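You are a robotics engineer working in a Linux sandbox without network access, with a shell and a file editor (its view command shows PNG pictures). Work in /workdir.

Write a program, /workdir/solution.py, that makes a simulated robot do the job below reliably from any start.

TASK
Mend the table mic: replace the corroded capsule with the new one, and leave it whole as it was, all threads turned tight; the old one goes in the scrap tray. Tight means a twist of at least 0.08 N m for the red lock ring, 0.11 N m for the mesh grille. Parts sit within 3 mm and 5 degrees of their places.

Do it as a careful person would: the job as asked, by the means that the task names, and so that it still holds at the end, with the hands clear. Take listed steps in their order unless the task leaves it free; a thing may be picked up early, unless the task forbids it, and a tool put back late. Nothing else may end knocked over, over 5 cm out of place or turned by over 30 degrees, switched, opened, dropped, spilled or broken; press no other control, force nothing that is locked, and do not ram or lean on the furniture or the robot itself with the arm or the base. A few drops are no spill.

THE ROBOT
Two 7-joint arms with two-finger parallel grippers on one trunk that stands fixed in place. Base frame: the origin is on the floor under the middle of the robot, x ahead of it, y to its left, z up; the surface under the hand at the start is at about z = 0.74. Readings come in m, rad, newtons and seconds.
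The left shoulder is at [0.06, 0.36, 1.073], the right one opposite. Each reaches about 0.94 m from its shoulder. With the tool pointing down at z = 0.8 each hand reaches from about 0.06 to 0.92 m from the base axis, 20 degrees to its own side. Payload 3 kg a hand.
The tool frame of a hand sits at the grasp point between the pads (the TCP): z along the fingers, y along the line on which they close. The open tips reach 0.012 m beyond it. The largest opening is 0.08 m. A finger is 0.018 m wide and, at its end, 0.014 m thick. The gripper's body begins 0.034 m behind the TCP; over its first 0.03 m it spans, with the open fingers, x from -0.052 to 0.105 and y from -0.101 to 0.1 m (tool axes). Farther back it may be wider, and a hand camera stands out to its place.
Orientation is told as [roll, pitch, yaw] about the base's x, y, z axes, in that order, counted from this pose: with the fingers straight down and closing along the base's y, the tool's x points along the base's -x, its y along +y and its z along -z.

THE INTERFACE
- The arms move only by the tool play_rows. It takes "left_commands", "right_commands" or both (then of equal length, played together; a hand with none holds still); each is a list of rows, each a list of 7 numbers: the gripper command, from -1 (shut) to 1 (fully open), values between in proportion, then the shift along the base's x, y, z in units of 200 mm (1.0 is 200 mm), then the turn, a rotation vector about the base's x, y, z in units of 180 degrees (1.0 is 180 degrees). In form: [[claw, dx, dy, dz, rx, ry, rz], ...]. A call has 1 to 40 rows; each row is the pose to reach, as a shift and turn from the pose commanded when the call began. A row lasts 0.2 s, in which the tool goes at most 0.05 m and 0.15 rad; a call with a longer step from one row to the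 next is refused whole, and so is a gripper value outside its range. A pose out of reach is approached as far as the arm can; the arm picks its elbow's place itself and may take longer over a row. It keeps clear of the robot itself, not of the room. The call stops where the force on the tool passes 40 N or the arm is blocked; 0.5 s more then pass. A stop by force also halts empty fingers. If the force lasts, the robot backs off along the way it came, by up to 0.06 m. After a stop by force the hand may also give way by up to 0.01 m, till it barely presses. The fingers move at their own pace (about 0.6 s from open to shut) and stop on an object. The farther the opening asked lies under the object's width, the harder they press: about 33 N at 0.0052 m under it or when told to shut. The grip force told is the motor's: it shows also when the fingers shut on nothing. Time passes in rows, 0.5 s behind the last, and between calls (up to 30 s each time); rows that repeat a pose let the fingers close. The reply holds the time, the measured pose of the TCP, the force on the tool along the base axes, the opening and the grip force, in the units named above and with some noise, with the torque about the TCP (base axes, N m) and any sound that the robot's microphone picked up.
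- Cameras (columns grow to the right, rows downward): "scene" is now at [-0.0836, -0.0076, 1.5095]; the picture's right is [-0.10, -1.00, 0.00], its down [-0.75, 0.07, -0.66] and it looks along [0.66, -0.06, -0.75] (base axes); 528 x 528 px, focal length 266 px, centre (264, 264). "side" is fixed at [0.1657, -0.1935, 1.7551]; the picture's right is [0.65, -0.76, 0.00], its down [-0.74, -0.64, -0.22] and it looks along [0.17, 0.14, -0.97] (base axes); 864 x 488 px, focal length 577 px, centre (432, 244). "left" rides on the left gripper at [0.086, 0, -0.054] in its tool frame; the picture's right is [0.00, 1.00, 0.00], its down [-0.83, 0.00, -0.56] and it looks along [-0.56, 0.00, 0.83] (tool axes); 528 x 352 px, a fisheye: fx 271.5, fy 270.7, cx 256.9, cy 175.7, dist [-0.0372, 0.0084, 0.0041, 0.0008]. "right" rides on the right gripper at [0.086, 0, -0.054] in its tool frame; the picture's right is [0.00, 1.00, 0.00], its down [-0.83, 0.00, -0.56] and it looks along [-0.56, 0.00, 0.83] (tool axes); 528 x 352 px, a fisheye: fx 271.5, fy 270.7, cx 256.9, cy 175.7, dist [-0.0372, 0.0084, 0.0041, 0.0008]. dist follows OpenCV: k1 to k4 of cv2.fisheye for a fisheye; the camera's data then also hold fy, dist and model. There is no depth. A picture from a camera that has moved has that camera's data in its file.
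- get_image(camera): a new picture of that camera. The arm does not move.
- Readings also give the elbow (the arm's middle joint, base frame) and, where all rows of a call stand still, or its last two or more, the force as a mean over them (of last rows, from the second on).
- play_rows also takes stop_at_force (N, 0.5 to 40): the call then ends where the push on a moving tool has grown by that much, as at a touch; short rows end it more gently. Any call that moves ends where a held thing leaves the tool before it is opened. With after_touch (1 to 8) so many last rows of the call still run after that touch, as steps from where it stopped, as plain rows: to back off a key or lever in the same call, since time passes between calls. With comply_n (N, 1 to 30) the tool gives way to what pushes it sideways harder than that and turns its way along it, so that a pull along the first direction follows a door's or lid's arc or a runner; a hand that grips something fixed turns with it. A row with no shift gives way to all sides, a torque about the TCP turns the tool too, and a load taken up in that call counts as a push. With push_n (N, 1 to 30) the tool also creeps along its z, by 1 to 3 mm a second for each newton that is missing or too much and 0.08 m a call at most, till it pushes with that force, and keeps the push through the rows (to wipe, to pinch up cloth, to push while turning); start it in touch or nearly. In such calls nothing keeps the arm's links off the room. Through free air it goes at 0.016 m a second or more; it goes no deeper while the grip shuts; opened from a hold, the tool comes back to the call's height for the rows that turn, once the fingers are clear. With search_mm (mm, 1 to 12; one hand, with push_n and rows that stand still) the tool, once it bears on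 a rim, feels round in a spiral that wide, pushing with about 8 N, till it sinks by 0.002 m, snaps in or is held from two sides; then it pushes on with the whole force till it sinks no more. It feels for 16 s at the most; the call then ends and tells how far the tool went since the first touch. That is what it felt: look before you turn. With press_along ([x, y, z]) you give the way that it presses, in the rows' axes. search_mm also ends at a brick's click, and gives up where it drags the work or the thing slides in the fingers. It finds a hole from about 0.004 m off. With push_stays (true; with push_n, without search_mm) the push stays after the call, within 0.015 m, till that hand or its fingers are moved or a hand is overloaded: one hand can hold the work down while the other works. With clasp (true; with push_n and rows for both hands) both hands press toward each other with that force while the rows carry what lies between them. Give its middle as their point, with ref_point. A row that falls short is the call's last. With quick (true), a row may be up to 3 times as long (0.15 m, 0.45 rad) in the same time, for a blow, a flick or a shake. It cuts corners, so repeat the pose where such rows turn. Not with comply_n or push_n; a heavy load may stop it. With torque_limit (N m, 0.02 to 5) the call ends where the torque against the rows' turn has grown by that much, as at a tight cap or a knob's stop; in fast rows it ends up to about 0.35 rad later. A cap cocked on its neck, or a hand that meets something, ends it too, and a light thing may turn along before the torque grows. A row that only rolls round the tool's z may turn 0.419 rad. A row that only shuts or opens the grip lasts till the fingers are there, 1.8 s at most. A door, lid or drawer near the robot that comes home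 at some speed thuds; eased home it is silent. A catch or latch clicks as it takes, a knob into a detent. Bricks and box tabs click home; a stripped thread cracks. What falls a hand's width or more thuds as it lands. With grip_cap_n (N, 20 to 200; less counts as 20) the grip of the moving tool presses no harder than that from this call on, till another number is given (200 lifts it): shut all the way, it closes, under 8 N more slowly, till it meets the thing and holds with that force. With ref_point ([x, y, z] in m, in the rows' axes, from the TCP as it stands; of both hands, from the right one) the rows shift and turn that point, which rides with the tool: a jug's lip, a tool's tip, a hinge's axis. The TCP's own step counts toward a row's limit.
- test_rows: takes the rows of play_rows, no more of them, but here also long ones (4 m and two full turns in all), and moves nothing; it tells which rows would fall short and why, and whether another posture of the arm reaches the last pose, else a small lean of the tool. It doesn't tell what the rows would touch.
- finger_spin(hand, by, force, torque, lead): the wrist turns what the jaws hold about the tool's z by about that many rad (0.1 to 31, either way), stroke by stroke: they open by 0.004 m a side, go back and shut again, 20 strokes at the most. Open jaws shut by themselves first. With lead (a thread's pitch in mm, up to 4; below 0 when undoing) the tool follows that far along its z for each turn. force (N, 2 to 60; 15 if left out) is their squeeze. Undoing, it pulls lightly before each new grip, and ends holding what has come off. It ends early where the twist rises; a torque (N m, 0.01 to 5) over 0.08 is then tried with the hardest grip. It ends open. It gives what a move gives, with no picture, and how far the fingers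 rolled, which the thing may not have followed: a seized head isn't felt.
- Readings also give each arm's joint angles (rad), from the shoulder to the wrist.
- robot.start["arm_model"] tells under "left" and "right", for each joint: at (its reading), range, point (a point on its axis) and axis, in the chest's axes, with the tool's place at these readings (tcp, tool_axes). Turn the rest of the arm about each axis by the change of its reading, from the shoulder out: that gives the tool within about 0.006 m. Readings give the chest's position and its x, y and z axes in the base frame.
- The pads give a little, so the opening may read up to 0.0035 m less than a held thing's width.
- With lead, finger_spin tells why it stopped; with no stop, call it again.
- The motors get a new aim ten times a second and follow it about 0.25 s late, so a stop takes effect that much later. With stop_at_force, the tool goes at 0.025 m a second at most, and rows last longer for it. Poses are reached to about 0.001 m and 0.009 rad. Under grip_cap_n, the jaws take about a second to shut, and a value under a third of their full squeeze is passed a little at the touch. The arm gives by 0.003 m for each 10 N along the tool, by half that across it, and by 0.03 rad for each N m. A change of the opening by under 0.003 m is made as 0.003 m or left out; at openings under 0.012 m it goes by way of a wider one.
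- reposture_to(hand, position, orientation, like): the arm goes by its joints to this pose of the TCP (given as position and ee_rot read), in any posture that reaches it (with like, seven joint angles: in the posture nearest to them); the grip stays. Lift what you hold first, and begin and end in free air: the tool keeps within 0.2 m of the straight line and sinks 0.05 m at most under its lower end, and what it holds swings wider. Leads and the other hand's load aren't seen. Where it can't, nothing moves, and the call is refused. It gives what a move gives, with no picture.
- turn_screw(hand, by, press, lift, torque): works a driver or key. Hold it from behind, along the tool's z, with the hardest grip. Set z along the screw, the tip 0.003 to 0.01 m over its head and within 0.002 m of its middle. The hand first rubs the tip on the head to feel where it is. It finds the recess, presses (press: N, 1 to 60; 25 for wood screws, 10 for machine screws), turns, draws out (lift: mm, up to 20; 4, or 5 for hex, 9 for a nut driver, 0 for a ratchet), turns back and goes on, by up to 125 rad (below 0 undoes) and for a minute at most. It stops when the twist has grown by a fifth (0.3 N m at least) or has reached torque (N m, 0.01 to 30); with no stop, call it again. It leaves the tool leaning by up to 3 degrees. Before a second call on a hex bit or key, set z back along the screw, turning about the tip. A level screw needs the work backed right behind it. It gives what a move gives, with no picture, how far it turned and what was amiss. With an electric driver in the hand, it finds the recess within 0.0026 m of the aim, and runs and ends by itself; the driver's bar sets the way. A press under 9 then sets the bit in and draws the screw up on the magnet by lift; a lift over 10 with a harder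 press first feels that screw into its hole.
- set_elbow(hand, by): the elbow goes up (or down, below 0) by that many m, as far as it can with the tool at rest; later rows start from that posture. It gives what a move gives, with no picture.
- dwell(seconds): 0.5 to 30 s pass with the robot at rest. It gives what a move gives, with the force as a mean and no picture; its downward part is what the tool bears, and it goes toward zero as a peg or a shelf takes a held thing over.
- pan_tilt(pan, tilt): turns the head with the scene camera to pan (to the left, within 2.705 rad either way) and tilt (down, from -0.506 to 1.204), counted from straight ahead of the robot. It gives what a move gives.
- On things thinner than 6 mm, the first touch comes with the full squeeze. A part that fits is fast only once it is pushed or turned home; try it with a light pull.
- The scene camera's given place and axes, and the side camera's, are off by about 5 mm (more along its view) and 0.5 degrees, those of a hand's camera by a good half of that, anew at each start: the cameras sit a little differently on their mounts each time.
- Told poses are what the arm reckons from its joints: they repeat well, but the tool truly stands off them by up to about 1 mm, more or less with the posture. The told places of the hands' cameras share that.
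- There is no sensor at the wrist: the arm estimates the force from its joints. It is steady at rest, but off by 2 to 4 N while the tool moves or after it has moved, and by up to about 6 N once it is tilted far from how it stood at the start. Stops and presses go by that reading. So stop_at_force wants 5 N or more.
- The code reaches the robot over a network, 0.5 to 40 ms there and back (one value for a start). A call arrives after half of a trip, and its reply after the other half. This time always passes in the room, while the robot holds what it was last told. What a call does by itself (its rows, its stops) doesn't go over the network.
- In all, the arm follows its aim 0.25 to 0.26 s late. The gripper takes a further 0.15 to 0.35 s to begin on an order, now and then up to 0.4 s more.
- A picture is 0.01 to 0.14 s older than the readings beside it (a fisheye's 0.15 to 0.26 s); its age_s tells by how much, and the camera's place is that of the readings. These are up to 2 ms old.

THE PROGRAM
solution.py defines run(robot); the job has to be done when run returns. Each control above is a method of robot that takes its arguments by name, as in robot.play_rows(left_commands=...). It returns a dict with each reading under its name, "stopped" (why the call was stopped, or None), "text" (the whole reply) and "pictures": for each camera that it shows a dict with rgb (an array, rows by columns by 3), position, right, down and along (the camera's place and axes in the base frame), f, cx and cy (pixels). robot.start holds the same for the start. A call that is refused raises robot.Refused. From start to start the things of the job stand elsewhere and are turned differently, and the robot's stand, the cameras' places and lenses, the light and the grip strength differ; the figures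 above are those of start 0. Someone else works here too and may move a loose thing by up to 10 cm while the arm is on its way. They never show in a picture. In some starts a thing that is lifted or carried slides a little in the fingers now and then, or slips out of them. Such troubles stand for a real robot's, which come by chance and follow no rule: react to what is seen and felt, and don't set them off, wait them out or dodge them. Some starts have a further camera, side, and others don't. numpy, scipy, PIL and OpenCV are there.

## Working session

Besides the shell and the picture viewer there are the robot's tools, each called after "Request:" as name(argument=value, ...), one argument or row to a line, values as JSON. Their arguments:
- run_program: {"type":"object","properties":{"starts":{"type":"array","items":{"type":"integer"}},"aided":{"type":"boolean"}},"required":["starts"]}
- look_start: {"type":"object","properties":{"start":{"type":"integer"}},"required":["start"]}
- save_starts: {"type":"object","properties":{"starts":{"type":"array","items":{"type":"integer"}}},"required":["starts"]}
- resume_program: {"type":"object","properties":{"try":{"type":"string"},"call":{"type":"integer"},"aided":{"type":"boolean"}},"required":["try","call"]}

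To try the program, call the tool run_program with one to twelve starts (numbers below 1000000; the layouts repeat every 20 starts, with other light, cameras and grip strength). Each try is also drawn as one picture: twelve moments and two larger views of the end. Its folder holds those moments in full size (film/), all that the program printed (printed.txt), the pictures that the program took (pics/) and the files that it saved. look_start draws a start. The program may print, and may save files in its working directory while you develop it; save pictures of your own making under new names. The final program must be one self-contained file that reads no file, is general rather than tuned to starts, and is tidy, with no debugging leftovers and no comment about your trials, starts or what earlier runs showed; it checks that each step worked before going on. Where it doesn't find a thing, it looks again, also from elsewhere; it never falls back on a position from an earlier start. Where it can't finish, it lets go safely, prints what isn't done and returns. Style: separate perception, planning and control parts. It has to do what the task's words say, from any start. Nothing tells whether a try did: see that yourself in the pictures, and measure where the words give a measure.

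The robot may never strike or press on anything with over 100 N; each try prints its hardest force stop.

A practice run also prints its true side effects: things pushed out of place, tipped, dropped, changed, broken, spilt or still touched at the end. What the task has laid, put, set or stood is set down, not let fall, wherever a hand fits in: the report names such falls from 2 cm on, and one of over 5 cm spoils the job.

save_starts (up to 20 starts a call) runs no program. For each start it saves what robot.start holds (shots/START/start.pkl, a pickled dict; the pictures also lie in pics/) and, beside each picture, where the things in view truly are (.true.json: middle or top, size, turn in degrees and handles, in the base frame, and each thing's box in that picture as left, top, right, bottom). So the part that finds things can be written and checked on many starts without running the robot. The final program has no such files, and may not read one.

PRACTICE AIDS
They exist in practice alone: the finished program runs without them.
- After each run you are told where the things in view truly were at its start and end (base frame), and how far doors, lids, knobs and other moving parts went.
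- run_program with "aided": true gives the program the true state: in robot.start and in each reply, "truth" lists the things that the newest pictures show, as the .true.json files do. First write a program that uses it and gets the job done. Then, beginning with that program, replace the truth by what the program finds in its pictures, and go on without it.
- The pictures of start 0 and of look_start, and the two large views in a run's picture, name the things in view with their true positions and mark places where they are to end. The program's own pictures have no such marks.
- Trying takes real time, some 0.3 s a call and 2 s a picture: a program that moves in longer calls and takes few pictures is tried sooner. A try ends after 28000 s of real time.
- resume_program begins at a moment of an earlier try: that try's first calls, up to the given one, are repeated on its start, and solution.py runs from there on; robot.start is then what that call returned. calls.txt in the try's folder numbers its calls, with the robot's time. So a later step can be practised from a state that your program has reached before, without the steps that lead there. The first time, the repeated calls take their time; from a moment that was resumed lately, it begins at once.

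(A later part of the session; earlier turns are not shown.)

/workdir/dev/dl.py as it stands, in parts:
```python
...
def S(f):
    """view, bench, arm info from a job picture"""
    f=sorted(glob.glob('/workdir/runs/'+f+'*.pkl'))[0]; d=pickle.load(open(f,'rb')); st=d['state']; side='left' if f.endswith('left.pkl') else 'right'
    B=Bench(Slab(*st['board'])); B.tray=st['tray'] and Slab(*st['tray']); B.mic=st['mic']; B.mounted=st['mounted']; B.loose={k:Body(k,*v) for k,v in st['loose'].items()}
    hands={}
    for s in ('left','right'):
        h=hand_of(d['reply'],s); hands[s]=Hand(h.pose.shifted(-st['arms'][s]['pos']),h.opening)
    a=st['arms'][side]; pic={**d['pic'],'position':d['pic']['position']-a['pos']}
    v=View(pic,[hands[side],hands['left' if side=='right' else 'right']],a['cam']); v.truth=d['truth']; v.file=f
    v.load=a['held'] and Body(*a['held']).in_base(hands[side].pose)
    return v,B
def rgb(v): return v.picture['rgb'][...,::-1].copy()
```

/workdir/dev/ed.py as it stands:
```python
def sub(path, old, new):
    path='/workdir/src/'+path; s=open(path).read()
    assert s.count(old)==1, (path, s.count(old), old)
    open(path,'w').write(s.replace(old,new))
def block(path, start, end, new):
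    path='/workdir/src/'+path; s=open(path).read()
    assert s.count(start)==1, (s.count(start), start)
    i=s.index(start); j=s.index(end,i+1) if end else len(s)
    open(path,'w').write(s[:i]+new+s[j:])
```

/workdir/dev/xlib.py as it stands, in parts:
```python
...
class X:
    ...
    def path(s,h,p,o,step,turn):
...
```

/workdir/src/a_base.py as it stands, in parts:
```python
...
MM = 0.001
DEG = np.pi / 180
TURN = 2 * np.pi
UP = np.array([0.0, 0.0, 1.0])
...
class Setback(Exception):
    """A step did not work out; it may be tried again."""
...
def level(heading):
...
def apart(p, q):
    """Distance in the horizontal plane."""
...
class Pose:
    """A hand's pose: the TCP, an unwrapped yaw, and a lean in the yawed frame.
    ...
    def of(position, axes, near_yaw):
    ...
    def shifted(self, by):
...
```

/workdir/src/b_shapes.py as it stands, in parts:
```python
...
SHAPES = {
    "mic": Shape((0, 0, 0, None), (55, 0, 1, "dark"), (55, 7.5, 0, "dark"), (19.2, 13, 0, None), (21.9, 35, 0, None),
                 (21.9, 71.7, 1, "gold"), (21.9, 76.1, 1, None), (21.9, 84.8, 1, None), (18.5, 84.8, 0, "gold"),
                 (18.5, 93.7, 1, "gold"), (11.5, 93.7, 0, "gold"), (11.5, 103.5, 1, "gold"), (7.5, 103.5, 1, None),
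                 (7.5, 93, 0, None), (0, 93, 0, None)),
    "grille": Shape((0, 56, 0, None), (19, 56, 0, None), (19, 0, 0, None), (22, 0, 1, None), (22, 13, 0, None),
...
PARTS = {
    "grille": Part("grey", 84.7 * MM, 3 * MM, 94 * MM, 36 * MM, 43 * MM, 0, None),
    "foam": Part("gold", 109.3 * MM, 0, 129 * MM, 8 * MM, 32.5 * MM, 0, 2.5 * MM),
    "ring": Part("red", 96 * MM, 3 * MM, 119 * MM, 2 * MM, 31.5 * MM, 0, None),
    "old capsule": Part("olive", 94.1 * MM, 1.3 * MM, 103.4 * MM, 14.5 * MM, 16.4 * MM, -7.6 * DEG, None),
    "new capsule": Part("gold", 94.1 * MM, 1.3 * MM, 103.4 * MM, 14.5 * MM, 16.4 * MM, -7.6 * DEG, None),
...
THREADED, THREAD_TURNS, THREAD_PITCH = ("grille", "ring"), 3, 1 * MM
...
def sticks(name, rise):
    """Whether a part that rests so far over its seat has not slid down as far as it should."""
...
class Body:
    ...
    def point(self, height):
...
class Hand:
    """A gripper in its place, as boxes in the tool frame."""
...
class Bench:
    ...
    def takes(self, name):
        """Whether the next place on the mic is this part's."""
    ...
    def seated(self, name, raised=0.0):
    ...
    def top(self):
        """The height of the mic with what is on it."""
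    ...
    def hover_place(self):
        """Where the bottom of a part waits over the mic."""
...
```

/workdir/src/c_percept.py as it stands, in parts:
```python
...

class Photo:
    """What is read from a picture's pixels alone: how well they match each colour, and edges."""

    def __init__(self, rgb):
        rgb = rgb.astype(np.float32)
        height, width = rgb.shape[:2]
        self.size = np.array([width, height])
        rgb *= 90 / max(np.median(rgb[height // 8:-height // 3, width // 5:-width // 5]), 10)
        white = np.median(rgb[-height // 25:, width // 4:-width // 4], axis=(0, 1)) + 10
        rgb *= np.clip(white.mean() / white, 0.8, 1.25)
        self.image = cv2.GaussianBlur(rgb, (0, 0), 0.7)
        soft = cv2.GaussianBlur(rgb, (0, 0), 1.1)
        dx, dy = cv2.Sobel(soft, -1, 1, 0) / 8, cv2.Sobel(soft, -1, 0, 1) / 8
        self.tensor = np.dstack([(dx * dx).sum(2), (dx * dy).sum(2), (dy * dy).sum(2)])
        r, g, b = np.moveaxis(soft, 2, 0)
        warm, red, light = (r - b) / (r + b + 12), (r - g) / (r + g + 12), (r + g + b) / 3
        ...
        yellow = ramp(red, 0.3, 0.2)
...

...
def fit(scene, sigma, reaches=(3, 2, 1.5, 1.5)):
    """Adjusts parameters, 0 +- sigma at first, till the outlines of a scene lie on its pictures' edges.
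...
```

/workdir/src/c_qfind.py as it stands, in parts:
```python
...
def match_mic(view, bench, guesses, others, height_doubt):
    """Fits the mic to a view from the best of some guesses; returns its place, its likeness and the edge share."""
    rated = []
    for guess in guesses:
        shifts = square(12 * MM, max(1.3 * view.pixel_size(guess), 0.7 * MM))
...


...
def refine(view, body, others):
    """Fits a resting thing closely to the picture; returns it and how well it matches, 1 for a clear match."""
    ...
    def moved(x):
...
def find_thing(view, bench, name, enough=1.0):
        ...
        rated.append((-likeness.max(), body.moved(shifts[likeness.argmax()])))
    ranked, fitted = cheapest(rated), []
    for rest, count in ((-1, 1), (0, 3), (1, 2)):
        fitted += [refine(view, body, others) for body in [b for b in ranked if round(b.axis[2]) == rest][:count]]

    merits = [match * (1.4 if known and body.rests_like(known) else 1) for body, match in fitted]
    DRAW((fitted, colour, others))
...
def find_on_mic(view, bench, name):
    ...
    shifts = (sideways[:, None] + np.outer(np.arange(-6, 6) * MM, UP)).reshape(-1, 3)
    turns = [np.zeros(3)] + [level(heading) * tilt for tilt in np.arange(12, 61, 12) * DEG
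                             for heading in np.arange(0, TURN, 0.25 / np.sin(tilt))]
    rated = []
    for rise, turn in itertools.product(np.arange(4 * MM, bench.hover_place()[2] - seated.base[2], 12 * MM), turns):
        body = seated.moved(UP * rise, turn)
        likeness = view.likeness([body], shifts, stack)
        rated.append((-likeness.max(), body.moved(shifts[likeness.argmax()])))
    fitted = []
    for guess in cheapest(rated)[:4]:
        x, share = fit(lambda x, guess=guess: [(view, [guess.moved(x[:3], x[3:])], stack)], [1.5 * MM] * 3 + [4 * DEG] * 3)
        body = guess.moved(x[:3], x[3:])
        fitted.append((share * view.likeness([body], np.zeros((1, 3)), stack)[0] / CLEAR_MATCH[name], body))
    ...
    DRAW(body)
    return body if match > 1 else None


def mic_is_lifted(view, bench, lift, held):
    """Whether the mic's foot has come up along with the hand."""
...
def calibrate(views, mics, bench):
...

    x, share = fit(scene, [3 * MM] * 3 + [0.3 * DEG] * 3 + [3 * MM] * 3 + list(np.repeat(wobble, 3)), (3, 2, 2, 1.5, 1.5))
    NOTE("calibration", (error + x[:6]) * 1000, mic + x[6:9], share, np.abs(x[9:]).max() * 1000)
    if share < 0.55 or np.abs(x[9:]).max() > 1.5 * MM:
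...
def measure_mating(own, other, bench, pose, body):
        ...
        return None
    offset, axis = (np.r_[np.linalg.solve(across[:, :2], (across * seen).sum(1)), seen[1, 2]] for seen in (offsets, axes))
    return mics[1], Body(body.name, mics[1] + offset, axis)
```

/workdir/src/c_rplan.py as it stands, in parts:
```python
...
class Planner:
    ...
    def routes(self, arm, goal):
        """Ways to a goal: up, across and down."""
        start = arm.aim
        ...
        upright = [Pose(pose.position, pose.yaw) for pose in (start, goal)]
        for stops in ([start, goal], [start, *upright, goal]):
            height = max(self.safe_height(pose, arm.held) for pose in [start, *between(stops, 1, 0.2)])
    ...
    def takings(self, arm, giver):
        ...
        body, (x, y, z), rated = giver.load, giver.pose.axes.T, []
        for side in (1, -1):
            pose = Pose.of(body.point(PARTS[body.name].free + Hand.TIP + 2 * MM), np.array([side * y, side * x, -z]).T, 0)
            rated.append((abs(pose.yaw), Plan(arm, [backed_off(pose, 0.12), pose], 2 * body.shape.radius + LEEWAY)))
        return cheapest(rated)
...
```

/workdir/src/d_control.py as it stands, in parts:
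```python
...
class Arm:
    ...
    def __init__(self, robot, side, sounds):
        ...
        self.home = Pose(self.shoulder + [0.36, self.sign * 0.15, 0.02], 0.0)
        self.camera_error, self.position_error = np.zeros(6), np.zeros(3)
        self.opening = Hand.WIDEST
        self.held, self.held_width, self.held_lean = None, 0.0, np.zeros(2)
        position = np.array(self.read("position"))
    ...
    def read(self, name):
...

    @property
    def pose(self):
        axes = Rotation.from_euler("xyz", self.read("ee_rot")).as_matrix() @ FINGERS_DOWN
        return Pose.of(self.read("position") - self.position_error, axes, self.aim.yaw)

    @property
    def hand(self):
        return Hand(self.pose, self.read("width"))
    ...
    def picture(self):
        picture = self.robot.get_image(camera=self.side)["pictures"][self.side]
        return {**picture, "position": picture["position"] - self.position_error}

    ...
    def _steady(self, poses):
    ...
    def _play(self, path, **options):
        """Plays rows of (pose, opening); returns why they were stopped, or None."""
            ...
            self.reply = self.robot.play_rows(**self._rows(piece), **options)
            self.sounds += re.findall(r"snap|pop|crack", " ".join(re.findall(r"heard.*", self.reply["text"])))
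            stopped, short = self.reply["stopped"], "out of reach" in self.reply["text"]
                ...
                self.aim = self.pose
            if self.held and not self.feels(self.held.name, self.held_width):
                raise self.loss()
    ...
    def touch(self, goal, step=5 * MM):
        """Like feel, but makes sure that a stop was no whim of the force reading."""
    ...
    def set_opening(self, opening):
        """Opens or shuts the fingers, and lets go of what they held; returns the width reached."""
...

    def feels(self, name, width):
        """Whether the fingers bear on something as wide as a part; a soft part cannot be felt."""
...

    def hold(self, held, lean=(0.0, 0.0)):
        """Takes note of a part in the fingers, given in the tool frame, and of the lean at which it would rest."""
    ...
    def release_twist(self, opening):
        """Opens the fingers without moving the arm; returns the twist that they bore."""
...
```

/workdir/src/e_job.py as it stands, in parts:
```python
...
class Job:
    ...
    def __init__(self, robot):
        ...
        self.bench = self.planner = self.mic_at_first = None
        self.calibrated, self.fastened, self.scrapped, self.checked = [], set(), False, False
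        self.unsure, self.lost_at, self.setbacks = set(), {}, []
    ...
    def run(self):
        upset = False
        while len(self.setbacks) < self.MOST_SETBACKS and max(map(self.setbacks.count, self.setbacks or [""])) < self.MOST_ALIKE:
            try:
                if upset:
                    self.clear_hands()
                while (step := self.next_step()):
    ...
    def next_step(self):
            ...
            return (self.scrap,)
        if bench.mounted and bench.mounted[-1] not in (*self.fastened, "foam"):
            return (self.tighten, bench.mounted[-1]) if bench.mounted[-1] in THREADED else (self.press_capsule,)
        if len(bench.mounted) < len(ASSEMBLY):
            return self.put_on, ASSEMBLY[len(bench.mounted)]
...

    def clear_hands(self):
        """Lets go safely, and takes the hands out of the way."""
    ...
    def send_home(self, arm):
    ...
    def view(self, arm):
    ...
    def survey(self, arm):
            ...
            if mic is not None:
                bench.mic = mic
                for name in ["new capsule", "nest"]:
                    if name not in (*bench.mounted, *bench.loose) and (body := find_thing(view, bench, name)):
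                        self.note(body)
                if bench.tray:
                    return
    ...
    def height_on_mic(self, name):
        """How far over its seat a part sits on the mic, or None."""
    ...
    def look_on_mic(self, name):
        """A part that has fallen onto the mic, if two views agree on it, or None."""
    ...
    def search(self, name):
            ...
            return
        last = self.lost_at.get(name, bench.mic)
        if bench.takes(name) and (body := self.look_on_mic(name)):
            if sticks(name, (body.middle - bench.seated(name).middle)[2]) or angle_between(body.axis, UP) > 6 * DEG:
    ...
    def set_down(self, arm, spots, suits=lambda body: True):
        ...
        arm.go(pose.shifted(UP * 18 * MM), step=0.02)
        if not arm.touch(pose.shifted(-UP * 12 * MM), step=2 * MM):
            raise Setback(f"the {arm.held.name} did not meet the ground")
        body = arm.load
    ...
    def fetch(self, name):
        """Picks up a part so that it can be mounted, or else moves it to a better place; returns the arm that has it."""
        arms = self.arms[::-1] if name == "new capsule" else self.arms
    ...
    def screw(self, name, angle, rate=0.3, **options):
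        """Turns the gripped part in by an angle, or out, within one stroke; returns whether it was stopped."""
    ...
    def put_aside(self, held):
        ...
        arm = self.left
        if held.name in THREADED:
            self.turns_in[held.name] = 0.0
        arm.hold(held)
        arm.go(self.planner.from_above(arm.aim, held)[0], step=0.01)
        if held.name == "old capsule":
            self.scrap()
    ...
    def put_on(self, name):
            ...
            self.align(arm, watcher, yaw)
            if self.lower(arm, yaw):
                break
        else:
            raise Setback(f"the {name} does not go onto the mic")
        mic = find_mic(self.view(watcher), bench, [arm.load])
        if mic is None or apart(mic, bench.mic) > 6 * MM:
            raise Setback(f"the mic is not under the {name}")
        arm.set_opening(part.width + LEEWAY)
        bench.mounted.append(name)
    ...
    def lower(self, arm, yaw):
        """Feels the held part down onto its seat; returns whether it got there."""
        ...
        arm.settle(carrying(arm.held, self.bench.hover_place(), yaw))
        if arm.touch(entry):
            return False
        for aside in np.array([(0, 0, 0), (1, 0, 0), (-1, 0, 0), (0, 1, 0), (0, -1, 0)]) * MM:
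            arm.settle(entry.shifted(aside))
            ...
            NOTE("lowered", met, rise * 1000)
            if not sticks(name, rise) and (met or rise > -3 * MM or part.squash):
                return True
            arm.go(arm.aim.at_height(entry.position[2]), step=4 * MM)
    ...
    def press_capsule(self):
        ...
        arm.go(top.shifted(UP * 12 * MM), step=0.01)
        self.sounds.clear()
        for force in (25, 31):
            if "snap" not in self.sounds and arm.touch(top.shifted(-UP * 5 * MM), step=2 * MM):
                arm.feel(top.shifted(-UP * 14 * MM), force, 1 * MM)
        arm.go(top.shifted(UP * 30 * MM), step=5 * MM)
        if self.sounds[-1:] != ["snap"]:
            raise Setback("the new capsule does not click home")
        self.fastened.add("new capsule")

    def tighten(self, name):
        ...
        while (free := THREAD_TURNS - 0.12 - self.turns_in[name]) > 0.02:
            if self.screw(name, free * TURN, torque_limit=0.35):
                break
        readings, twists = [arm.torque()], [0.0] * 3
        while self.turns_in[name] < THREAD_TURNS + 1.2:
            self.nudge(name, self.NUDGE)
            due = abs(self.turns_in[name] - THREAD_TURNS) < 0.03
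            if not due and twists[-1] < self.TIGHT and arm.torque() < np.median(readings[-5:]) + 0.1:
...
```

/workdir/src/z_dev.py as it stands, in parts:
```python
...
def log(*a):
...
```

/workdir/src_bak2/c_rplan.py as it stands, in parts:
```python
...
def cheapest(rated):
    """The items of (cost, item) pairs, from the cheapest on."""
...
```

```bash
cd /workdir && cp -r src src_bak4 && cat > dev/p11.py <<'E'
from ed import *
# colour cast: one per camera
sub('c_percept.py','''        white = np.median(rgb[-height // 25:, width // 4:-width // 4], axis=(0, 1)) + 10
        rgb *= np.clip(white.mean() / white, 0.8, 1.25)
''','')
sub('c_percept.py','''class Photo:
''','''def colour_cast(rgb):
    """A hand camera's tint, from the white gripper at the foot of a picture that was taken well above the table."""
    height, width = rgb.shape[:2]
    white = np.median(rgb[-height // 25:, width // 4:-width // 4], axis=(0, 1)) + 5
    return np.clip(white / white.mean(), 0.8, 1.25)


class Photo:
''')
sub('d_control.py','''        self.camera_error, self.position_error = np.zeros(6), np.zeros(3)
''','''        self.camera_error, self.position_error = np.zeros(6), np.zeros(3)
        self.tint = colour_cast(robot.start["pictures"][side]["rgb"])
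''')
sub('d_control.py','''return {**picture, "position": picture["position"] - self.position_error}''','''return {**picture, "rgb": picture["rgb"] / self.tint, "position": picture["position"] - self.position_error}''')
# the known place is always tried
sub('c_qfind.py','''    ranked, fitted = cheapest(rated), []
    for rest, count in ((-1, 1), (0, 3), (1, 2)):
        fitted += [refine(view, body, others) for body in [b for b in ranked if round(b.axis[2]) == rest][:count]]

    merits''','''    chosen = [rated.pop(0)[1]] if known else []
    for rest, count in ((-1, 1), (0, 3), (1, 2)):
        chosen += [body for body in cheapest(rated) if round(body.axis[2]) == rest][:count]
    fitted = [refine(view, body, others) for body in chosen]
    merits''')
sub('c_qfind.py','''    turns = [np.zeros(3)] + [level(heading) * tilt for tilt in np.arange(12, 61, 12) * DEG
                             for heading in np.arange(0, TURN, 0.25 / np.sin(tilt))]
''','''    tilts = [tilt for tilt in np.arange(12, 61, 12) * DEG if seated.shape.height / 2 * np.sin(tilt) < 16 * MM]
    turns = [np.zeros(3)] + [level(way) * tilt for tilt in tilts for way in np.arange(0, TURN, 0.25 / np.sin(tilt))]
''')
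sub('c_qfind.py','''        x, share = fit(lambda x, guess=guess: [(view, [guess.moved(x[:3], x[3:])], stack)], [1.5 * MM] * 3 + [4 * DEG] * 3)
''','''        sigma = [1.5 * MM] * 3 + [4 * DEG] * 3
        x, share = fit(lambda x, guess=guess: [(view, [guess.moved(x[:3], x[3:])], stack)], sigma)
''')
sub('e_job.py','''        last = self.lost_at.get(name, bench.mic)
        if bench.takes(name) and (body := self.look_on_mic(name)):''','''        last = self.lost_at.pop(name, bench.mic)
        if bench.takes(name) and apart(last, bench.mic) < 0.1 and (body := self.look_on_mic(name)):''')
# widths
block('d_control.py','    def feels(self, name, width):','    def hold(self','''    def feels(self, name, least=9 * MM, most=Hand.WIDEST):
        """Whether the fingers bear on a part, with their opening in some range; a soft part cannot be felt."""
        return bool(PARTS[name].squash) or (least < self.read("width") < most and self.read("gripper_force") > 0.35)

    def shut_on(self, name, width=None):
        """Grips a part, gently if it is soft, and makes sure that it is there."""
        part, before = PARTS[name], self.opening
        width = width or part.width
        self.set_opening(width - part.squash if part.squash else 0)
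        if part.squash:
            self._play(self._steady([self.aim] * 2))
        if not self.feels(name, width - 3.5 * MM, width + 2 * SHAPES[name].radius - part.width + 3 * MM):
            self.set_opening(before)
            raise Setback(f"the fingers did not close on the {name}")

''')
sub('d_control.py','if self.held and not self.feels(self.held.name, self.held_width):','if self.held and not self.feels(self.held.name):')
# the click
sub('e_job.py','''        if bench.mounted and bench.mounted[-1] not in (*self.fastened, "foam"):
            return (self.tighten, bench.mounted[-1]) if bench.mounted[-1] in THREADED else (self.press_capsule,)
''','''        if bench.mounted == ["new capsule"] and not self.has_clicked:
            return (self.press_capsule,)
        if bench.mounted and bench.mounted[-1] in THREADED and bench.mounted[-1] not in self.tight:
            return self.tighten, bench.mounted[-1]
''')
sub('e_job.py','''    def clear_hands(self):''','''    @property
    def has_clicked(self):
        """Whether a capsule was heard to click home, and not to come out again."""
        return self.sounds[-1:] == ["snap"]

    def clear_hands(self):''')
sub('e_job.py','''        self.sounds.clear()
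        for force in (25, 31):
            if "snap" not in self.sounds and arm.touch(''','''        for force in (25, 31):
            if not self.has_clicked and arm.touch(''')
sub('e_job.py','''        if self.sounds[-1:] != ["snap"]:
            raise Setback("the new capsule does not click home")
        self.fastened.add("new capsule")
''','''        if not self.has_clicked:
            raise Setback("the new capsule does not click home")
''')
sub('e_job.py','''        if held.name in THREADED:
            self.turns_in[held.name] = 0.0
''','''        if held.name in THREADED:
            self.turns_in[held.name] = 0.0
        if held.name.endswith("capsule"):
            self.sounds.clear()
''')
sub('e_job.py','''            if self.lower(arm, yaw):
                break
''','''            if self.lower(arm, yaw) or (name == "new capsule" and self.has_clicked):
                break
''')
sub('e_job.py','''        if mic is None or apart(mic, bench.mic) > 6 * MM:
            raise Setback(f"the mic is not under the {name}")
''','''        if name == "new capsule" and self.has_clicked:
            mic = bench.mic if mic is None else mic
        elif mic is None or apart(mic, bench.mic) > 6 * MM:
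            raise Setback(f"the mic is not under the {name}")
''')
s=open('/workdir/src/e_job.py').read().replace('self.fastened','self.tight'); open('/workdir/src/e_job.py','w').write(s)
sub('d_control.py','r"snap|pop|crack"','r"snap|pop"')
# setting down
sub('e_job.py','''        if not arm.touch(pose.shifted(-UP * 12 * MM), step=2 * MM):
''','''        if PARTS[arm.held.name].squash:
            arm.touch(pose.shifted(-UP * 2 * MM), step=2 * MM)
        elif not arm.touch(pose.shifted(-UP * 25 * MM), step=2 * MM):
''')
# routes
sub('c_rplan.py','''        """Ways to a goal: up, across and down."""''','''        """Ways to a goal: up, across and down; straight, with the hand upright, or by way of home."""''')
sub('c_rplan.py','for stops in ([start, goal], [start, *upright, goal]):','for stops in ([start, goal], [start, *upright, goal], [start, arm.home, goal]):')
# brisk screwing goes on after a stop that was no tightening
sub('e_job.py','''            if self.screw(name, free * TURN, torque_limit=0.35):
                break
''','''            if self.screw(name, free * TURN, torque_limit=0.35):
                twist = arm.release_twist(opening)
                arm.shut_on(name)
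                if twist > self.TIGHT:
                    break
''')
block('e_job.py','        upset = False\n        while len','            try:\n                if upset','''        upset = False
        while self.has_patience:
''')
sub('e_job.py','''    @property
    def has_clicked(self):''','''    @property
    def has_patience(self):
        alike = max(map(self.setbacks.count, self.setbacks), default=0)
        return len(self.setbacks) < self.MOST_SETBACKS and alike < self.MOST_ALIKE

    @property
    def has_clicked(self):''')
E
cd dev && python3 p11.py && cd .. && python3 - <<'E'
s=open('/workdir/dev/dl.py').read()
s=s.replace("""pic={**d['pic'],'position':d['pic']['position']-a['pos']}""","""pic={**d['pic'],'position':d['pic']['position']-a['pos'],'rgb':d['pic']['rgb']/tint_of(f,side)}""")
s=s.replace("def rgb(v): return v.picture['rgb'][...,::-1].copy()","""def rgb(v): return v.picture['rgb'][...,::-1].clip(0,255).astype(np.uint8).copy()
def tint_of(f,side):
    run=os.path.dirname(f)
    if not open(run+'/log.txt').readline().startswith('===== find_bench'):
        run=[r for r in sorted(glob.glob('/workdir/runs/*_'+run.split('_')[-1]))][0]
    return colour_cast(cv2.imread(run+f'/pics/000_{side}.png')[...,::-1])""")
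open('/workdir/dev/dl.py','w').write(s)
E
cat dev/cand.py dev/fm.py dev/onm.py; cat build.py
```

```text
import sys; sys.path.insert(0,'/workdir/dev')
from ds import *
def one(a):
    f,tr=a
    v,B=S(f); out=[]
    held={x['held'][0] for x in pickle.load(open(v.file,'rb'))['state']['arms'].values() if x['held']}
    if v.load: v.hands.append(v.load)
    for name in PARTS:
        if name in B.mounted or name in held or name not in tr: continue
        if tr[name][0][2]>0.8 and name in B.loose: continue
        keep=dict(B.loose); B.loose={k:b for k,b in keep.items() if k!=name}
        del LAST[:]; find_thing(v,B,name); B.loose=keep
        c,tilt=tr[name]; vis=v.shows(Body(name,c-UP*SHAPES[name].height/2).cloud(),B.bodies(but=name)).mean()
        cs=[]
        for b,m in (LAST[0][0] if LAST else []):
            cs.append((m,np.linalg.norm(b.middle-c)*1000,np.degrees(angle_between(b.axis,UP))-tilt))
        out.append((f,name,vis,v.pixel_size(c)*1000,tilt,np.array(cs).reshape(-1,3)))
    return out
def report(R):
    for name in PARTS:
        rs=[r for r in R if r[1]==name]; good=[];bad=[];miss=[];rest=[]
        for f,_,vis,px,tilt,cs in rs:
            b=cs[cs[:,0].argmax()] if len(cs) else (0,0,0)
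            if b[0]>1 and b[1]>15: bad.append((f[4:],round(b[0],1),round(b[1])))
            elif b[0]>1 and abs(b[2])>40: rest.append((f[4:],round(b[0],1),round(px,2),tilt,round(b[2])))
            elif b[0]>1: good.append(b[0])
            elif vis>0.85 and px<1.1: miss.append((f[4:],round(b[0],1),round(px,2),tilt))
        print(name,len(rs),'good',len(good),np.percentile(good,[5,50]).round(1) if good else '','FALSE',len(bad),bad[:6],'REST',len(rest),rest[:8],'MISS',len(miss),miss[:8],sep=' ')
if __name__=='__main__':
    from multiprocessing import Pool
    jobs=[]; run=None
    for f in dataset(*sys.argv[1:]):
        if f[:12]!=run: run=f[:12]; tr={}
        d=pickle.load(open('/workdir/runs/'+f+'.pkl','rb')); v=type('v',(),{'truth':d['truth']}); tr={**tr,**truths(v)}; jobs.append((f,tr))
    with Pool(2) as p: R=sum(p.map(one,jobs,4),[])
    pickle.dump(R,open('/tmp/cand.pkl','wb')); print(len(jobs),len(R)); report(R)
import sys; sys.path.insert(0,'/workdir/dev')
from ds import *
def one(f):
    v,B=S(f); m=T(v,'table mic')
    if m is None: return None
    foot=np.r_[m[:2],0.749]
    vis=v.shows(Body('mic',foot).cloud()).mean()
    others=[v.load] if v.load else []
    del NOTES[:]; r=find_mic(v,B,others); n=NOTES[-1]
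    return f,vis,v.pixel_size(foot)*1000,n[1],n[2],None if r is None else apart(r,foot)*1000
if __name__=='__main__':
    from multiprocessing import Pool
    with Pool(2) as p: R=[r for r in p.map(one,dataset(*sys.argv[1:]),8) if r]
    ok=[r for r in R if r[5] is not None]
    print(len(R),'found',len(ok),'lik pct',np.percentile([r[3] for r in ok],[0,2,10,50]),'share',np.percentile([r[4] for r in ok],[0,2,10,50]),'err',np.percentile([r[5] for r in ok],[50,90,99,100]))
    for r in R:
        if (r[5] is None and r[1]>0.6) or (r[5] or 0)>4: print(r[0],np.round([x if x is not None else -1 for x in r[1:]],2))
import sys; sys.path.insert(0,'/workdir/dev')
from ds import *
import time
def cases(run):
    out=[]; k=None; step=''; n={}
    for l in open(run+'/log.txt'):
        if l.startswith('====='): step=l
        if ' pic x' in l: k=l.split()[2]
        if l.startswith(('on mic','fallen on mic')) and 'search' in step:
            name=[p for p in PARTS if p in l][0]; n[name]=n.get(name,0)+1
            if n[name]<=6: out.append((os.path.basename(run)+'/'+k,name))
    return out
def one(a):
    f,name=a; v,B=S(f)
    if name in B.mounted: B.mounted.remove(name)
    m=find_mic(v,B)
    if m is None: return f'{f} nomic'
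    B.mic=m; t=time.process_time(); find_on_mic(v,B,name); n=NOTES[-1]; tr=truths(v).get(name)
    on=tr is not None and tr[0][2]>0.82
    return f'{f[4:]} {name} {n[2]:.2f} {n[3].round(1)} {n[4]:.0f} {time.process_time()-t:.1f}s '+(f'TRUE {((tr[0]-B.seated(name).middle)*1000).round(1)} {tr[1]}' if on else '')
if __name__=='__main__':
    from multiprocessing import Pool
    jobs=[c for p in sys.argv[1:] for r in sorted(glob.glob('/workdir/runs/'+p+'*')) for c in cases(r)]
    with Pool(2) as p:
        for s in p.map(one,jobs): print(s)
#!/usr/bin/env python3
"""build.py [dev|final] [extra.py]"""
import sys,os,re
mode=sys.argv[1]
files=sorted(f for f in os.listdir('/workdir/src') if f[1]=='_' and f[0]<'y' and f.endswith('.py'))
src=''.join(open('/workdir/src/'+f).read() for f in files)
if mode=='dev':
    src+=open('/workdir/src/z_dev.py').read()
    for e in sys.argv[2:]: src+='\n'+open(e).read()
else:
    src=''.join(l for l in src.splitlines(True) if not l.lstrip().startswith(('NOTE(','DRAW(')))
    for i,l in enumerate(src.splitlines()):
        if len(l)>120: print('long line',i+1,len(l),l[:60])
compile(src,'solution.py','exec')
open('/workdir/solution.py','w').write(src); print(mode,len(src.splitlines()),'lines')
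```

```bash
cd /workdir && cat > dev/p12.py <<'E'
from ed import *
block('e_job.py','    @property\n    def has_clicked(self):','    def clear_hands','''    def has_clicked(self, name="new capsule"):
        """Whether a part was heard to click home; only the new capsule does."""
        return name == "new capsule" and self.sounds[-1:] == ["snap"]

''')
sub('e_job.py','''            if self.lower(arm, yaw) or (name == "new capsule" and self.has_clicked):
''','''            if self.lower(arm, yaw):
''')
sub('e_job.py','''        if name == "new capsule" and self.has_clicked:
            mic = bench.mic if mic is None else mic
        elif mic is None or apart(mic, bench.mic) > 6 * MM:
            raise Setback(f"the mic is not under the {name}")
''','''        if not self.has_clicked(name) and (mic is None or apart(mic, bench.mic) > 6 * MM):
            raise Setback(f"the mic is not under the {name}")
''')
sub('e_job.py','''        bench.mic = mic
        rise = height_on_mic(self.view(watcher), bench, name)
        self.send_home(watcher)
        if rise is None:
''','''        bench.mic = bench.mic if mic is None else mic
        rise = height_on_mic(self.view(watcher), bench, name)
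        self.send_home(watcher)
        if rise is None and not self.has_clicked(name):
''')
sub('e_job.py','''        if arm.touch(entry):
            return False
''','''        if arm.touch(entry):
            return self.has_clicked(name)
''')
sub('e_job.py','''            if not sticks(name, rise) and (met or rise > -3 * MM or part.squash):
''','''            if self.has_clicked(name) or (not sticks(name, rise) and (met or rise > -3 * MM or part.squash)):
''')
s=open('/workdir/src/e_job.py').read()
import re
s=re.sub(r'self\.has_clicked(?!\()','self.has_clicked()',s); open('/workdir/src/e_job.py','w').write(s)
E
cd dev && python3 p12.py && cd .. && grep -n has_clicked src/e_job.py; python3 build.py final; cat dev/ds.py; (time python3 dev/onm.py 026) 2>&1 | cut -c1-110 | awk '{ if ($0 ~ /TRUE/ || $0 ~ /real/ || $0 ~ /nomic/) print; else { n++; s=$0; sub(/^[^ ]* (old capsule|new capsule|grille|foam|ring) /,"",s); if (s+0>0.8) print } } END {print n " negatives"}'
```

```text
58:        if bench.mounted == ["new capsule"] and not self.has_clicked():
71:    def has_clicked(self, name="new capsule"):
532:        if not self.has_clicked(name) and (mic is None or apart(mic, bench.mic) > 6 * MM):
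540:        if rise is None and not self.has_clicked(name):
565:            return self.has_clicked(name)
571:            if self.has_clicked(name) or (not sticks(name, rise) and (met or rise > -3 * MM or part.squash)):
585:            if not self.has_clicked() and arm.touch(top.shifted(-UP * 5 * MM), step=2 * MM):
588:        if not self.has_clicked():
long line 877 122     x, share = fit(scene, [3 * MM] * 3 + [0.3 * DEG] * 3 + [
long line 944 122     offset, axis = (np.r_[np.linalg.solve(across[:, :2], (ac
long line 1160 122             pose = Pose.of(body.point(PARTS[body.name].free 
long line 1833 121         """Picks up a part so that it can be mounted, or els
final 2060 lines
"""dataset of job pictures with carried-forward truth"""
import sys; sys.path.insert(0,'/workdir/dev')
from dl import *
NAMES={'new capsule':'new capsule','corroded capsule':'old capsule','mesh grille':'grille','yellow foam liner':'foam','red lock ring':'ring'}
def dataset(*pats):
    out=[]
    for p in pats:
        for run in sorted(glob.glob('/workdir/runs/'+p+'*')):
            for f in sorted(glob.glob(run+'/x*.pkl')):
                if 'scene' in f: continue
                d=pickle.load(open(f,'rb')); st=d['state']
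                if not st or st['mic'] is None or not all(a['cam'].any() for a in st['arms'].values()): continue
                out.append(f[len('/workdir/runs/'):-4])
    return out
def truths(v):
    return {NAMES[t['name']]:(np.array(t['centre']),t['tilt']) for t in v.truth or [] if t['name'] in NAMES and 'centre' in t}
start166/x016 grille 1.50 [-0.8 -3.8 68.7] 24 0.9s 
start166/x052 ring 1.92 [0.1 0.  3.5] 1 1.6s TRUE [-0.4 -0.8  3.9] 0
start166/x053 ring 1.79 [-0.4 -0.6  3. ] 1 1.7s TRUE [ 0.7 -0.8  4. ] 0
start168/x016 grille 1.21 [ 0.2 -1.6 70. ] 23 1.0s 
start168/x017 grille 0.98 [-5.3  2.7 68.8] 22 0.9s 
start168/x019 grille 1.31 [-0.  -6.5 69.5] 24 1.0s 
start168/x020 grille 0.85 [-5.2  2.7 68.9] 21 0.9s 
start168/x030 foam 2.01 [-0.8  0.4  0.5] 2 1.3s TRUE [-1.6 -0.1  3.1] 0
start168/x031 foam 1.98 [-0.5  0.5  0.2] 1 1.3s TRUE [-1.3 -0.3  2.9] 0
start168/x038 ring 1.76 [0.8 0.1 2.7] 1 1.5s TRUE [-0.5 -1.3  5.5] 0
start168/x039 ring 1.91 [-0.3 -0.4  3.2] 1 1.4s TRUE [-0.5 -1.2  5.3] 0
start170/x017 grille 1.73 [ 0.3  1.3 70.1] 24 0.9s 
start170/x018 grille 0.86 [ 4.8 -2.7 68.8] 24 0.9s 
start170/x020 grille 1.20 [-0.   1.7 69.6] 23 0.9s 
start171/x016 grille 1.97 [-0.8 -0.1  5.7] 4 0.9s TRUE [2.1 0.8 3.6] 0
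start171/x017 grille 2.39 [-0.4 -0.5  5.3] 5 0.9s TRUE [2.2 0.6 3.2] 0
start171/x022 grille 1.26 [ 0.9 -0.8 67.6] 14 0.9s 
start173/x016 grille 2.32 [-0.3 -0.6  5.3] 4 1.0s TRUE [-2.2 -1.   4.2] 0
start173/x017 grille 2.56 [-0. -0.  5.] 3 1.0s TRUE [-2.  -1.   3.6] 0
start178/x016 grille 1.41 [-0.7 -4.5 57.4] 23 1.0s 
start178/x017 grille 0.94 [ 4.  -2.4 67.8] 28 0.9s 
start178/x019 grille 1.47 [-0.5 -4.9 62.4] 23 1.0s 
real	1m9.797s
88 negatives
```

```bash
cd /workdir && cat > dev/p13.py <<'E'
from ed import *
sub('c_qfind.py','''np.arange(4 * MM, bench.hover_place()[2] - seated.base[2], 12 * MM), turns):
        body = seated.moved(UP * rise, turn)
        likeness = view.likeness([body], shifts, stack)
''','''np.arange(4 * MM, bench.hover_place()[2] - seated.base[2], 12 * MM), turns):
        body = seated.moved(UP * rise, turn)
        likeness = view.likeness([body], shifts, stack) * (body.lowest + shifts[:, 2] < highest)
''')
sub('c_qfind.py','''    rated = []
    for rise, turn in itertools.product(''','''    highest, rated = bench.top() - (10 * MM if name == "grille" else 0), []
    for rise, turn in itertools.product(''')
sub('c_qfind.py','''    x, share = fit(scene, [3 * MM] * 3 + [0.3 * DEG] * 3 + [3 * MM] * 3 + list(np.repeat(wobble, 3)), (3, 2, 2, 1.5, 1.5))
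''','''    sigma = [3 * MM] * 3 + [0.3 * DEG] * 3 + [3 * MM] * 3 + list(np.repeat(wobble, 3))
    x, share = fit(scene, sigma, (3, 2, 2, 1.5, 1.5))
''')
sub('c_qfind.py','''    offset, axis = (np.r_[np.linalg.solve(across[:, :2], (across * seen).sum(1)), seen[1, 2]] for seen in (offsets, axes))
''','''    offset, axis = (np.r_[np.linalg.solve(across[:, :2], (across * seen).sum(1)), seen[1, 2]]
                    for seen in (offsets, axes))
''')
sub('c_rplan.py','''        for side in (1, -1):
            pose = Pose.of(body.point(PARTS[body.name].free + Hand.TIP + 2 * MM), np.array([side * y, side * x, -z]).T, 0)
''','''        place = body.point(PARTS[body.name].free + Hand.TIP + 2 * MM)
        for side in (1, -1):
            pose = Pose.of(place, np.array([side * y, side * x, -z]).T, 0)
''')
sub('e_job.py','''"""Picks up a part so that it can be mounted, or else moves it to a better place; returns the arm that has it."""''','''"""Picks up a part so that it can be mounted, or else moves it to a better place; returns the arm."""''')
E
cd dev && python3 p13.py && cd .. && python3 build.py final; (time python3 dev/onm.py 026 025) 2>&1 | cut -c1-110 | awk '{ if ($0 ~ /TRUE/ || $0 ~ /real/ || $0 ~ /nomic/) print; else { n++; s=$0; sub(/^[^ ]* (old capsule|new capsule|grille|foam|ring) /,"",s); if (s+0>0.8) print } } END {print n " negatives"}'; python3 dev/fm.py 026 | cut -c1-150 | head -20
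```

```text
final 2063 lines
start166/x016 grille 0.85 [ 0.2 -5.9 50.3] 25 1.0s 
start166/x052 ring 1.92 [0.1 0.  3.5] 1 1.5s TRUE [-0.4 -0.8  3.9] 0
start166/x053 ring 1.79 [-0.4 -0.6  3. ] 1 1.5s TRUE [ 0.7 -0.8  4. ] 0
start168/x030 foam 2.01 [-0.8  0.4  0.5] 2 1.3s TRUE [-1.6 -0.1  3.1] 0
start168/x031 foam 1.98 [-0.5  0.5  0.2] 1 1.3s TRUE [-1.3 -0.3  2.9] 0
start168/x038 ring 1.76 [0.8 0.1 2.7] 1 1.5s TRUE [-0.5 -1.3  5.5] 0
start168/x039 ring 1.91 [-0.3 -0.4  3.2] 1 1.5s TRUE [-0.5 -1.2  5.3] 0
start170/x017 grille 1.29 [-0.3 -5.1 50.8] 24 1.0s 
start170/x020 grille 1.14 [ 0.  -6.1 51.2] 24 1.0s 
start171/x016 grille 1.97 [-0.8 -0.1  5.7] 4 0.9s TRUE [2.1 0.8 3.6] 0
start171/x017 grille 2.39 [-0.4 -0.5  5.3] 5 0.9s TRUE [2.2 0.6 3.2] 0
start173/x016 grille 2.32 [-0.3 -0.6  5.3] 4 1.0s TRUE [-2.2 -1.   4.2] 0
start173/x017 grille 2.56 [-0. -0.  5.] 3 0.9s TRUE [-2.  -1.   3.6] 0
start178/x019 grille 0.86 [ 0.4 -6.3 50.7] 25 0.9s 
start161/x016 grille 1.02 [-0.9 -6.1 51. ] 24 0.9s 
start161/x059 foam 2.04 [0.  0.  0.3] 1 1.3s TRUE [-1.2  0.9  1.7] 0
start161/x062 grille 2.67 [-1.5 -0.3  2.4] 1 0.9s TRUE [-3.5  0.8  3.9] 0
start162/x048 ring 2.00 [0.2 0.  3.3] 0 1.5s TRUE [0.3 0.1 4.2] 0
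start162/x057 grille 1.07 [-1.1 -6.4 50.4] 25 0.9s 
start164/x028 ring 2.04 [ 0.9 -0.1  2.8] 0 1.5s TRUE [-0.7 -2.1  4. ] 0
start164/x056 ring 1.99 [ 0.6 -0.1  3.3] 1 1.5s TRUE [-0.7 -2.7  4. ] 0
start167/x017 grille 2.75 [-0.3 -0.1  3.8] 0 1.0s TRUE [ 0.7 -0.3  3.8] 0
start167/x021 grille 0.99 [-1.4 -6.7 50.4] 24 0.9s 
start167/x046 new capsule 3.05 [-1.  -0.   1.8] 1 0.9s TRUE [0.9 0.2 2.1] 0
start167/x066 grille 0.92 [-0.3 -6.1 48.7] 25 1.1s 
start167/x071 grille 1.06 [-0.5 -5.8 47.7] 26 1.0s 
start171/x021 foam 2.07 [ 0.7 -0.   0.4] 2 1.4s TRUE [2.8 0.7 1.4] 0
start171/x031 ring 1.84 [0.4 0.1 3.2] 0 1.6s TRUE [2.1 1.3 4.3] 0
start171/x065 ring 2.31 [ 0.3 -1.1 21.2] 22 1.6s TRUE [ 1.2 -0.5 22.2] 22
start171/x066 ring 1.43 [ 0.2  0.1 22.5] 22 1.5s TRUE [ 1.9 -0.4 21.9] 22
start171/x094 ring 2.33 [ 0.2 -1.2 21.3] 22 1.5s TRUE [ 1.3 -0.2 22. ] 22
start173/x046 ring 1.72 [ 0.   1.5 22.4] 39 1.5s TRUE [ 0.4  1.  21.3] 39
start173/x047 ring 2.00 [ 1.1  0.7 19.9] 41 1.6s TRUE [ 0.3  1.  21.3] 39
start173/x048 ring 2.09 [ 2.1  1.6 21.2] 39 1.7s TRUE [ 0.5  1.2 21.4] 39
start173/x049 ring 1.19 [ 0.   0.8 20.7] 45 1.6s TRUE [ 0.4  1.3 21.3] 39
start173/x050 ring 1.97 [ 1.1  0.9 19.9] 42 1.7s TRUE [ 0.3  0.9 21.3] 39
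start173/x072 ring 1.82 [ 0.2  1.5 22.2] 39 1.6s TRUE [ 0.5  1.1 21.3] 39
start178/x041 ring 2.25 [ 0.6  0.4 20.7] 24 1.6s TRUE [ 0.2 -0.7 21.5] 24
start178/x042 ring 1.62 [ 0.2  0.5 20.5] 24 1.6s TRUE [ 0.6 -0.7 21.5] 24
start178/x067 ring 2.21 [ 0.2  0.4 20.9] 24 1.5s TRUE [ 0.1 -0.6 21.3] 24
start178/x068 ring 1.64 [ 0.   0.3 20.5] 23 1.6s TRUE [ 0.5 -0.4 21.3] 24
start178/x094 ring 2.21 [ 0.5  0.4 20.7] 24 1.6s TRUE [ 0.6 -0.6 21.5] 24
start178/x095 ring 1.70 [ 0.1  0.4 20.6] 23 1.6s TRUE [ 0.5 -0.6 21.4] 24
real	1m55.574s
123 negatives
655 found 498 lik pct [0.25 0.38 0.46 0.53] share [0.37 0.57 0.64 0.75] err [  1.28   2.27   3.8  311.35]
026_start171/x053_left [ 0.64  1.64  0.51  0.55 11.35]
026_start171/x068_left [1.   0.91 0.43 0.54 7.2 ]
026_start171/x070_left [ 1.    0.93  0.3   0.35 -1.  ]
026_start171/x071_right [ 1.    0.87  0.39  0.42 -1.  ]
026_start171/x072_right [ 1.    0.87  0.23  0.23 -1.  ]
026_start171/x073_right [ 1.    0.87  0.23  0.24 -1.  ]
026_start171/x074_right [ 1.    0.87  0.22  0.26 -1.  ]
026_start171/x075_right [ 1.    0.87  0.23  0.26 -1.  ]
026_start171/x076_right [ 1.    0.87  0.24  0.27 -1.  ]
026_start171/x077_right [ 1.    0.87  0.23  0.24 -1.  ]
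026_start171/x079_right [ 1.    0.87  0.24  0.24 -1.  ]
026_start171/x080_right [ 1.    0.87  0.24  0.24 -1.  ]
026_start171/x081_right [ 1.    0.87  0.24  0.25 -1.  ]
026_start173/x057_left [0.42 0.89 0.43 0.59 8.3 ]
026_start177/x017_left [  0.01   1.07   0.28   0.8  311.35]
```

```bash
cd /workdir && cat > dev/p14.py <<'E'
from ed import *
sub('c_qfind.py','''    return body if match > 1 else None


def mic_is_lifted''','''    return body if match > (1.6 if name == "grille" else 1) else None


def mic_is_lifted''')
E
cd dev && python3 p14.py && cd .. && python3 build.py dev dev/inject.py && (nohup python3 dev/cand.py 026 021_start14 > /tmp/cand.out 2>&1 &)
```

```text
dev 2187 lines
```

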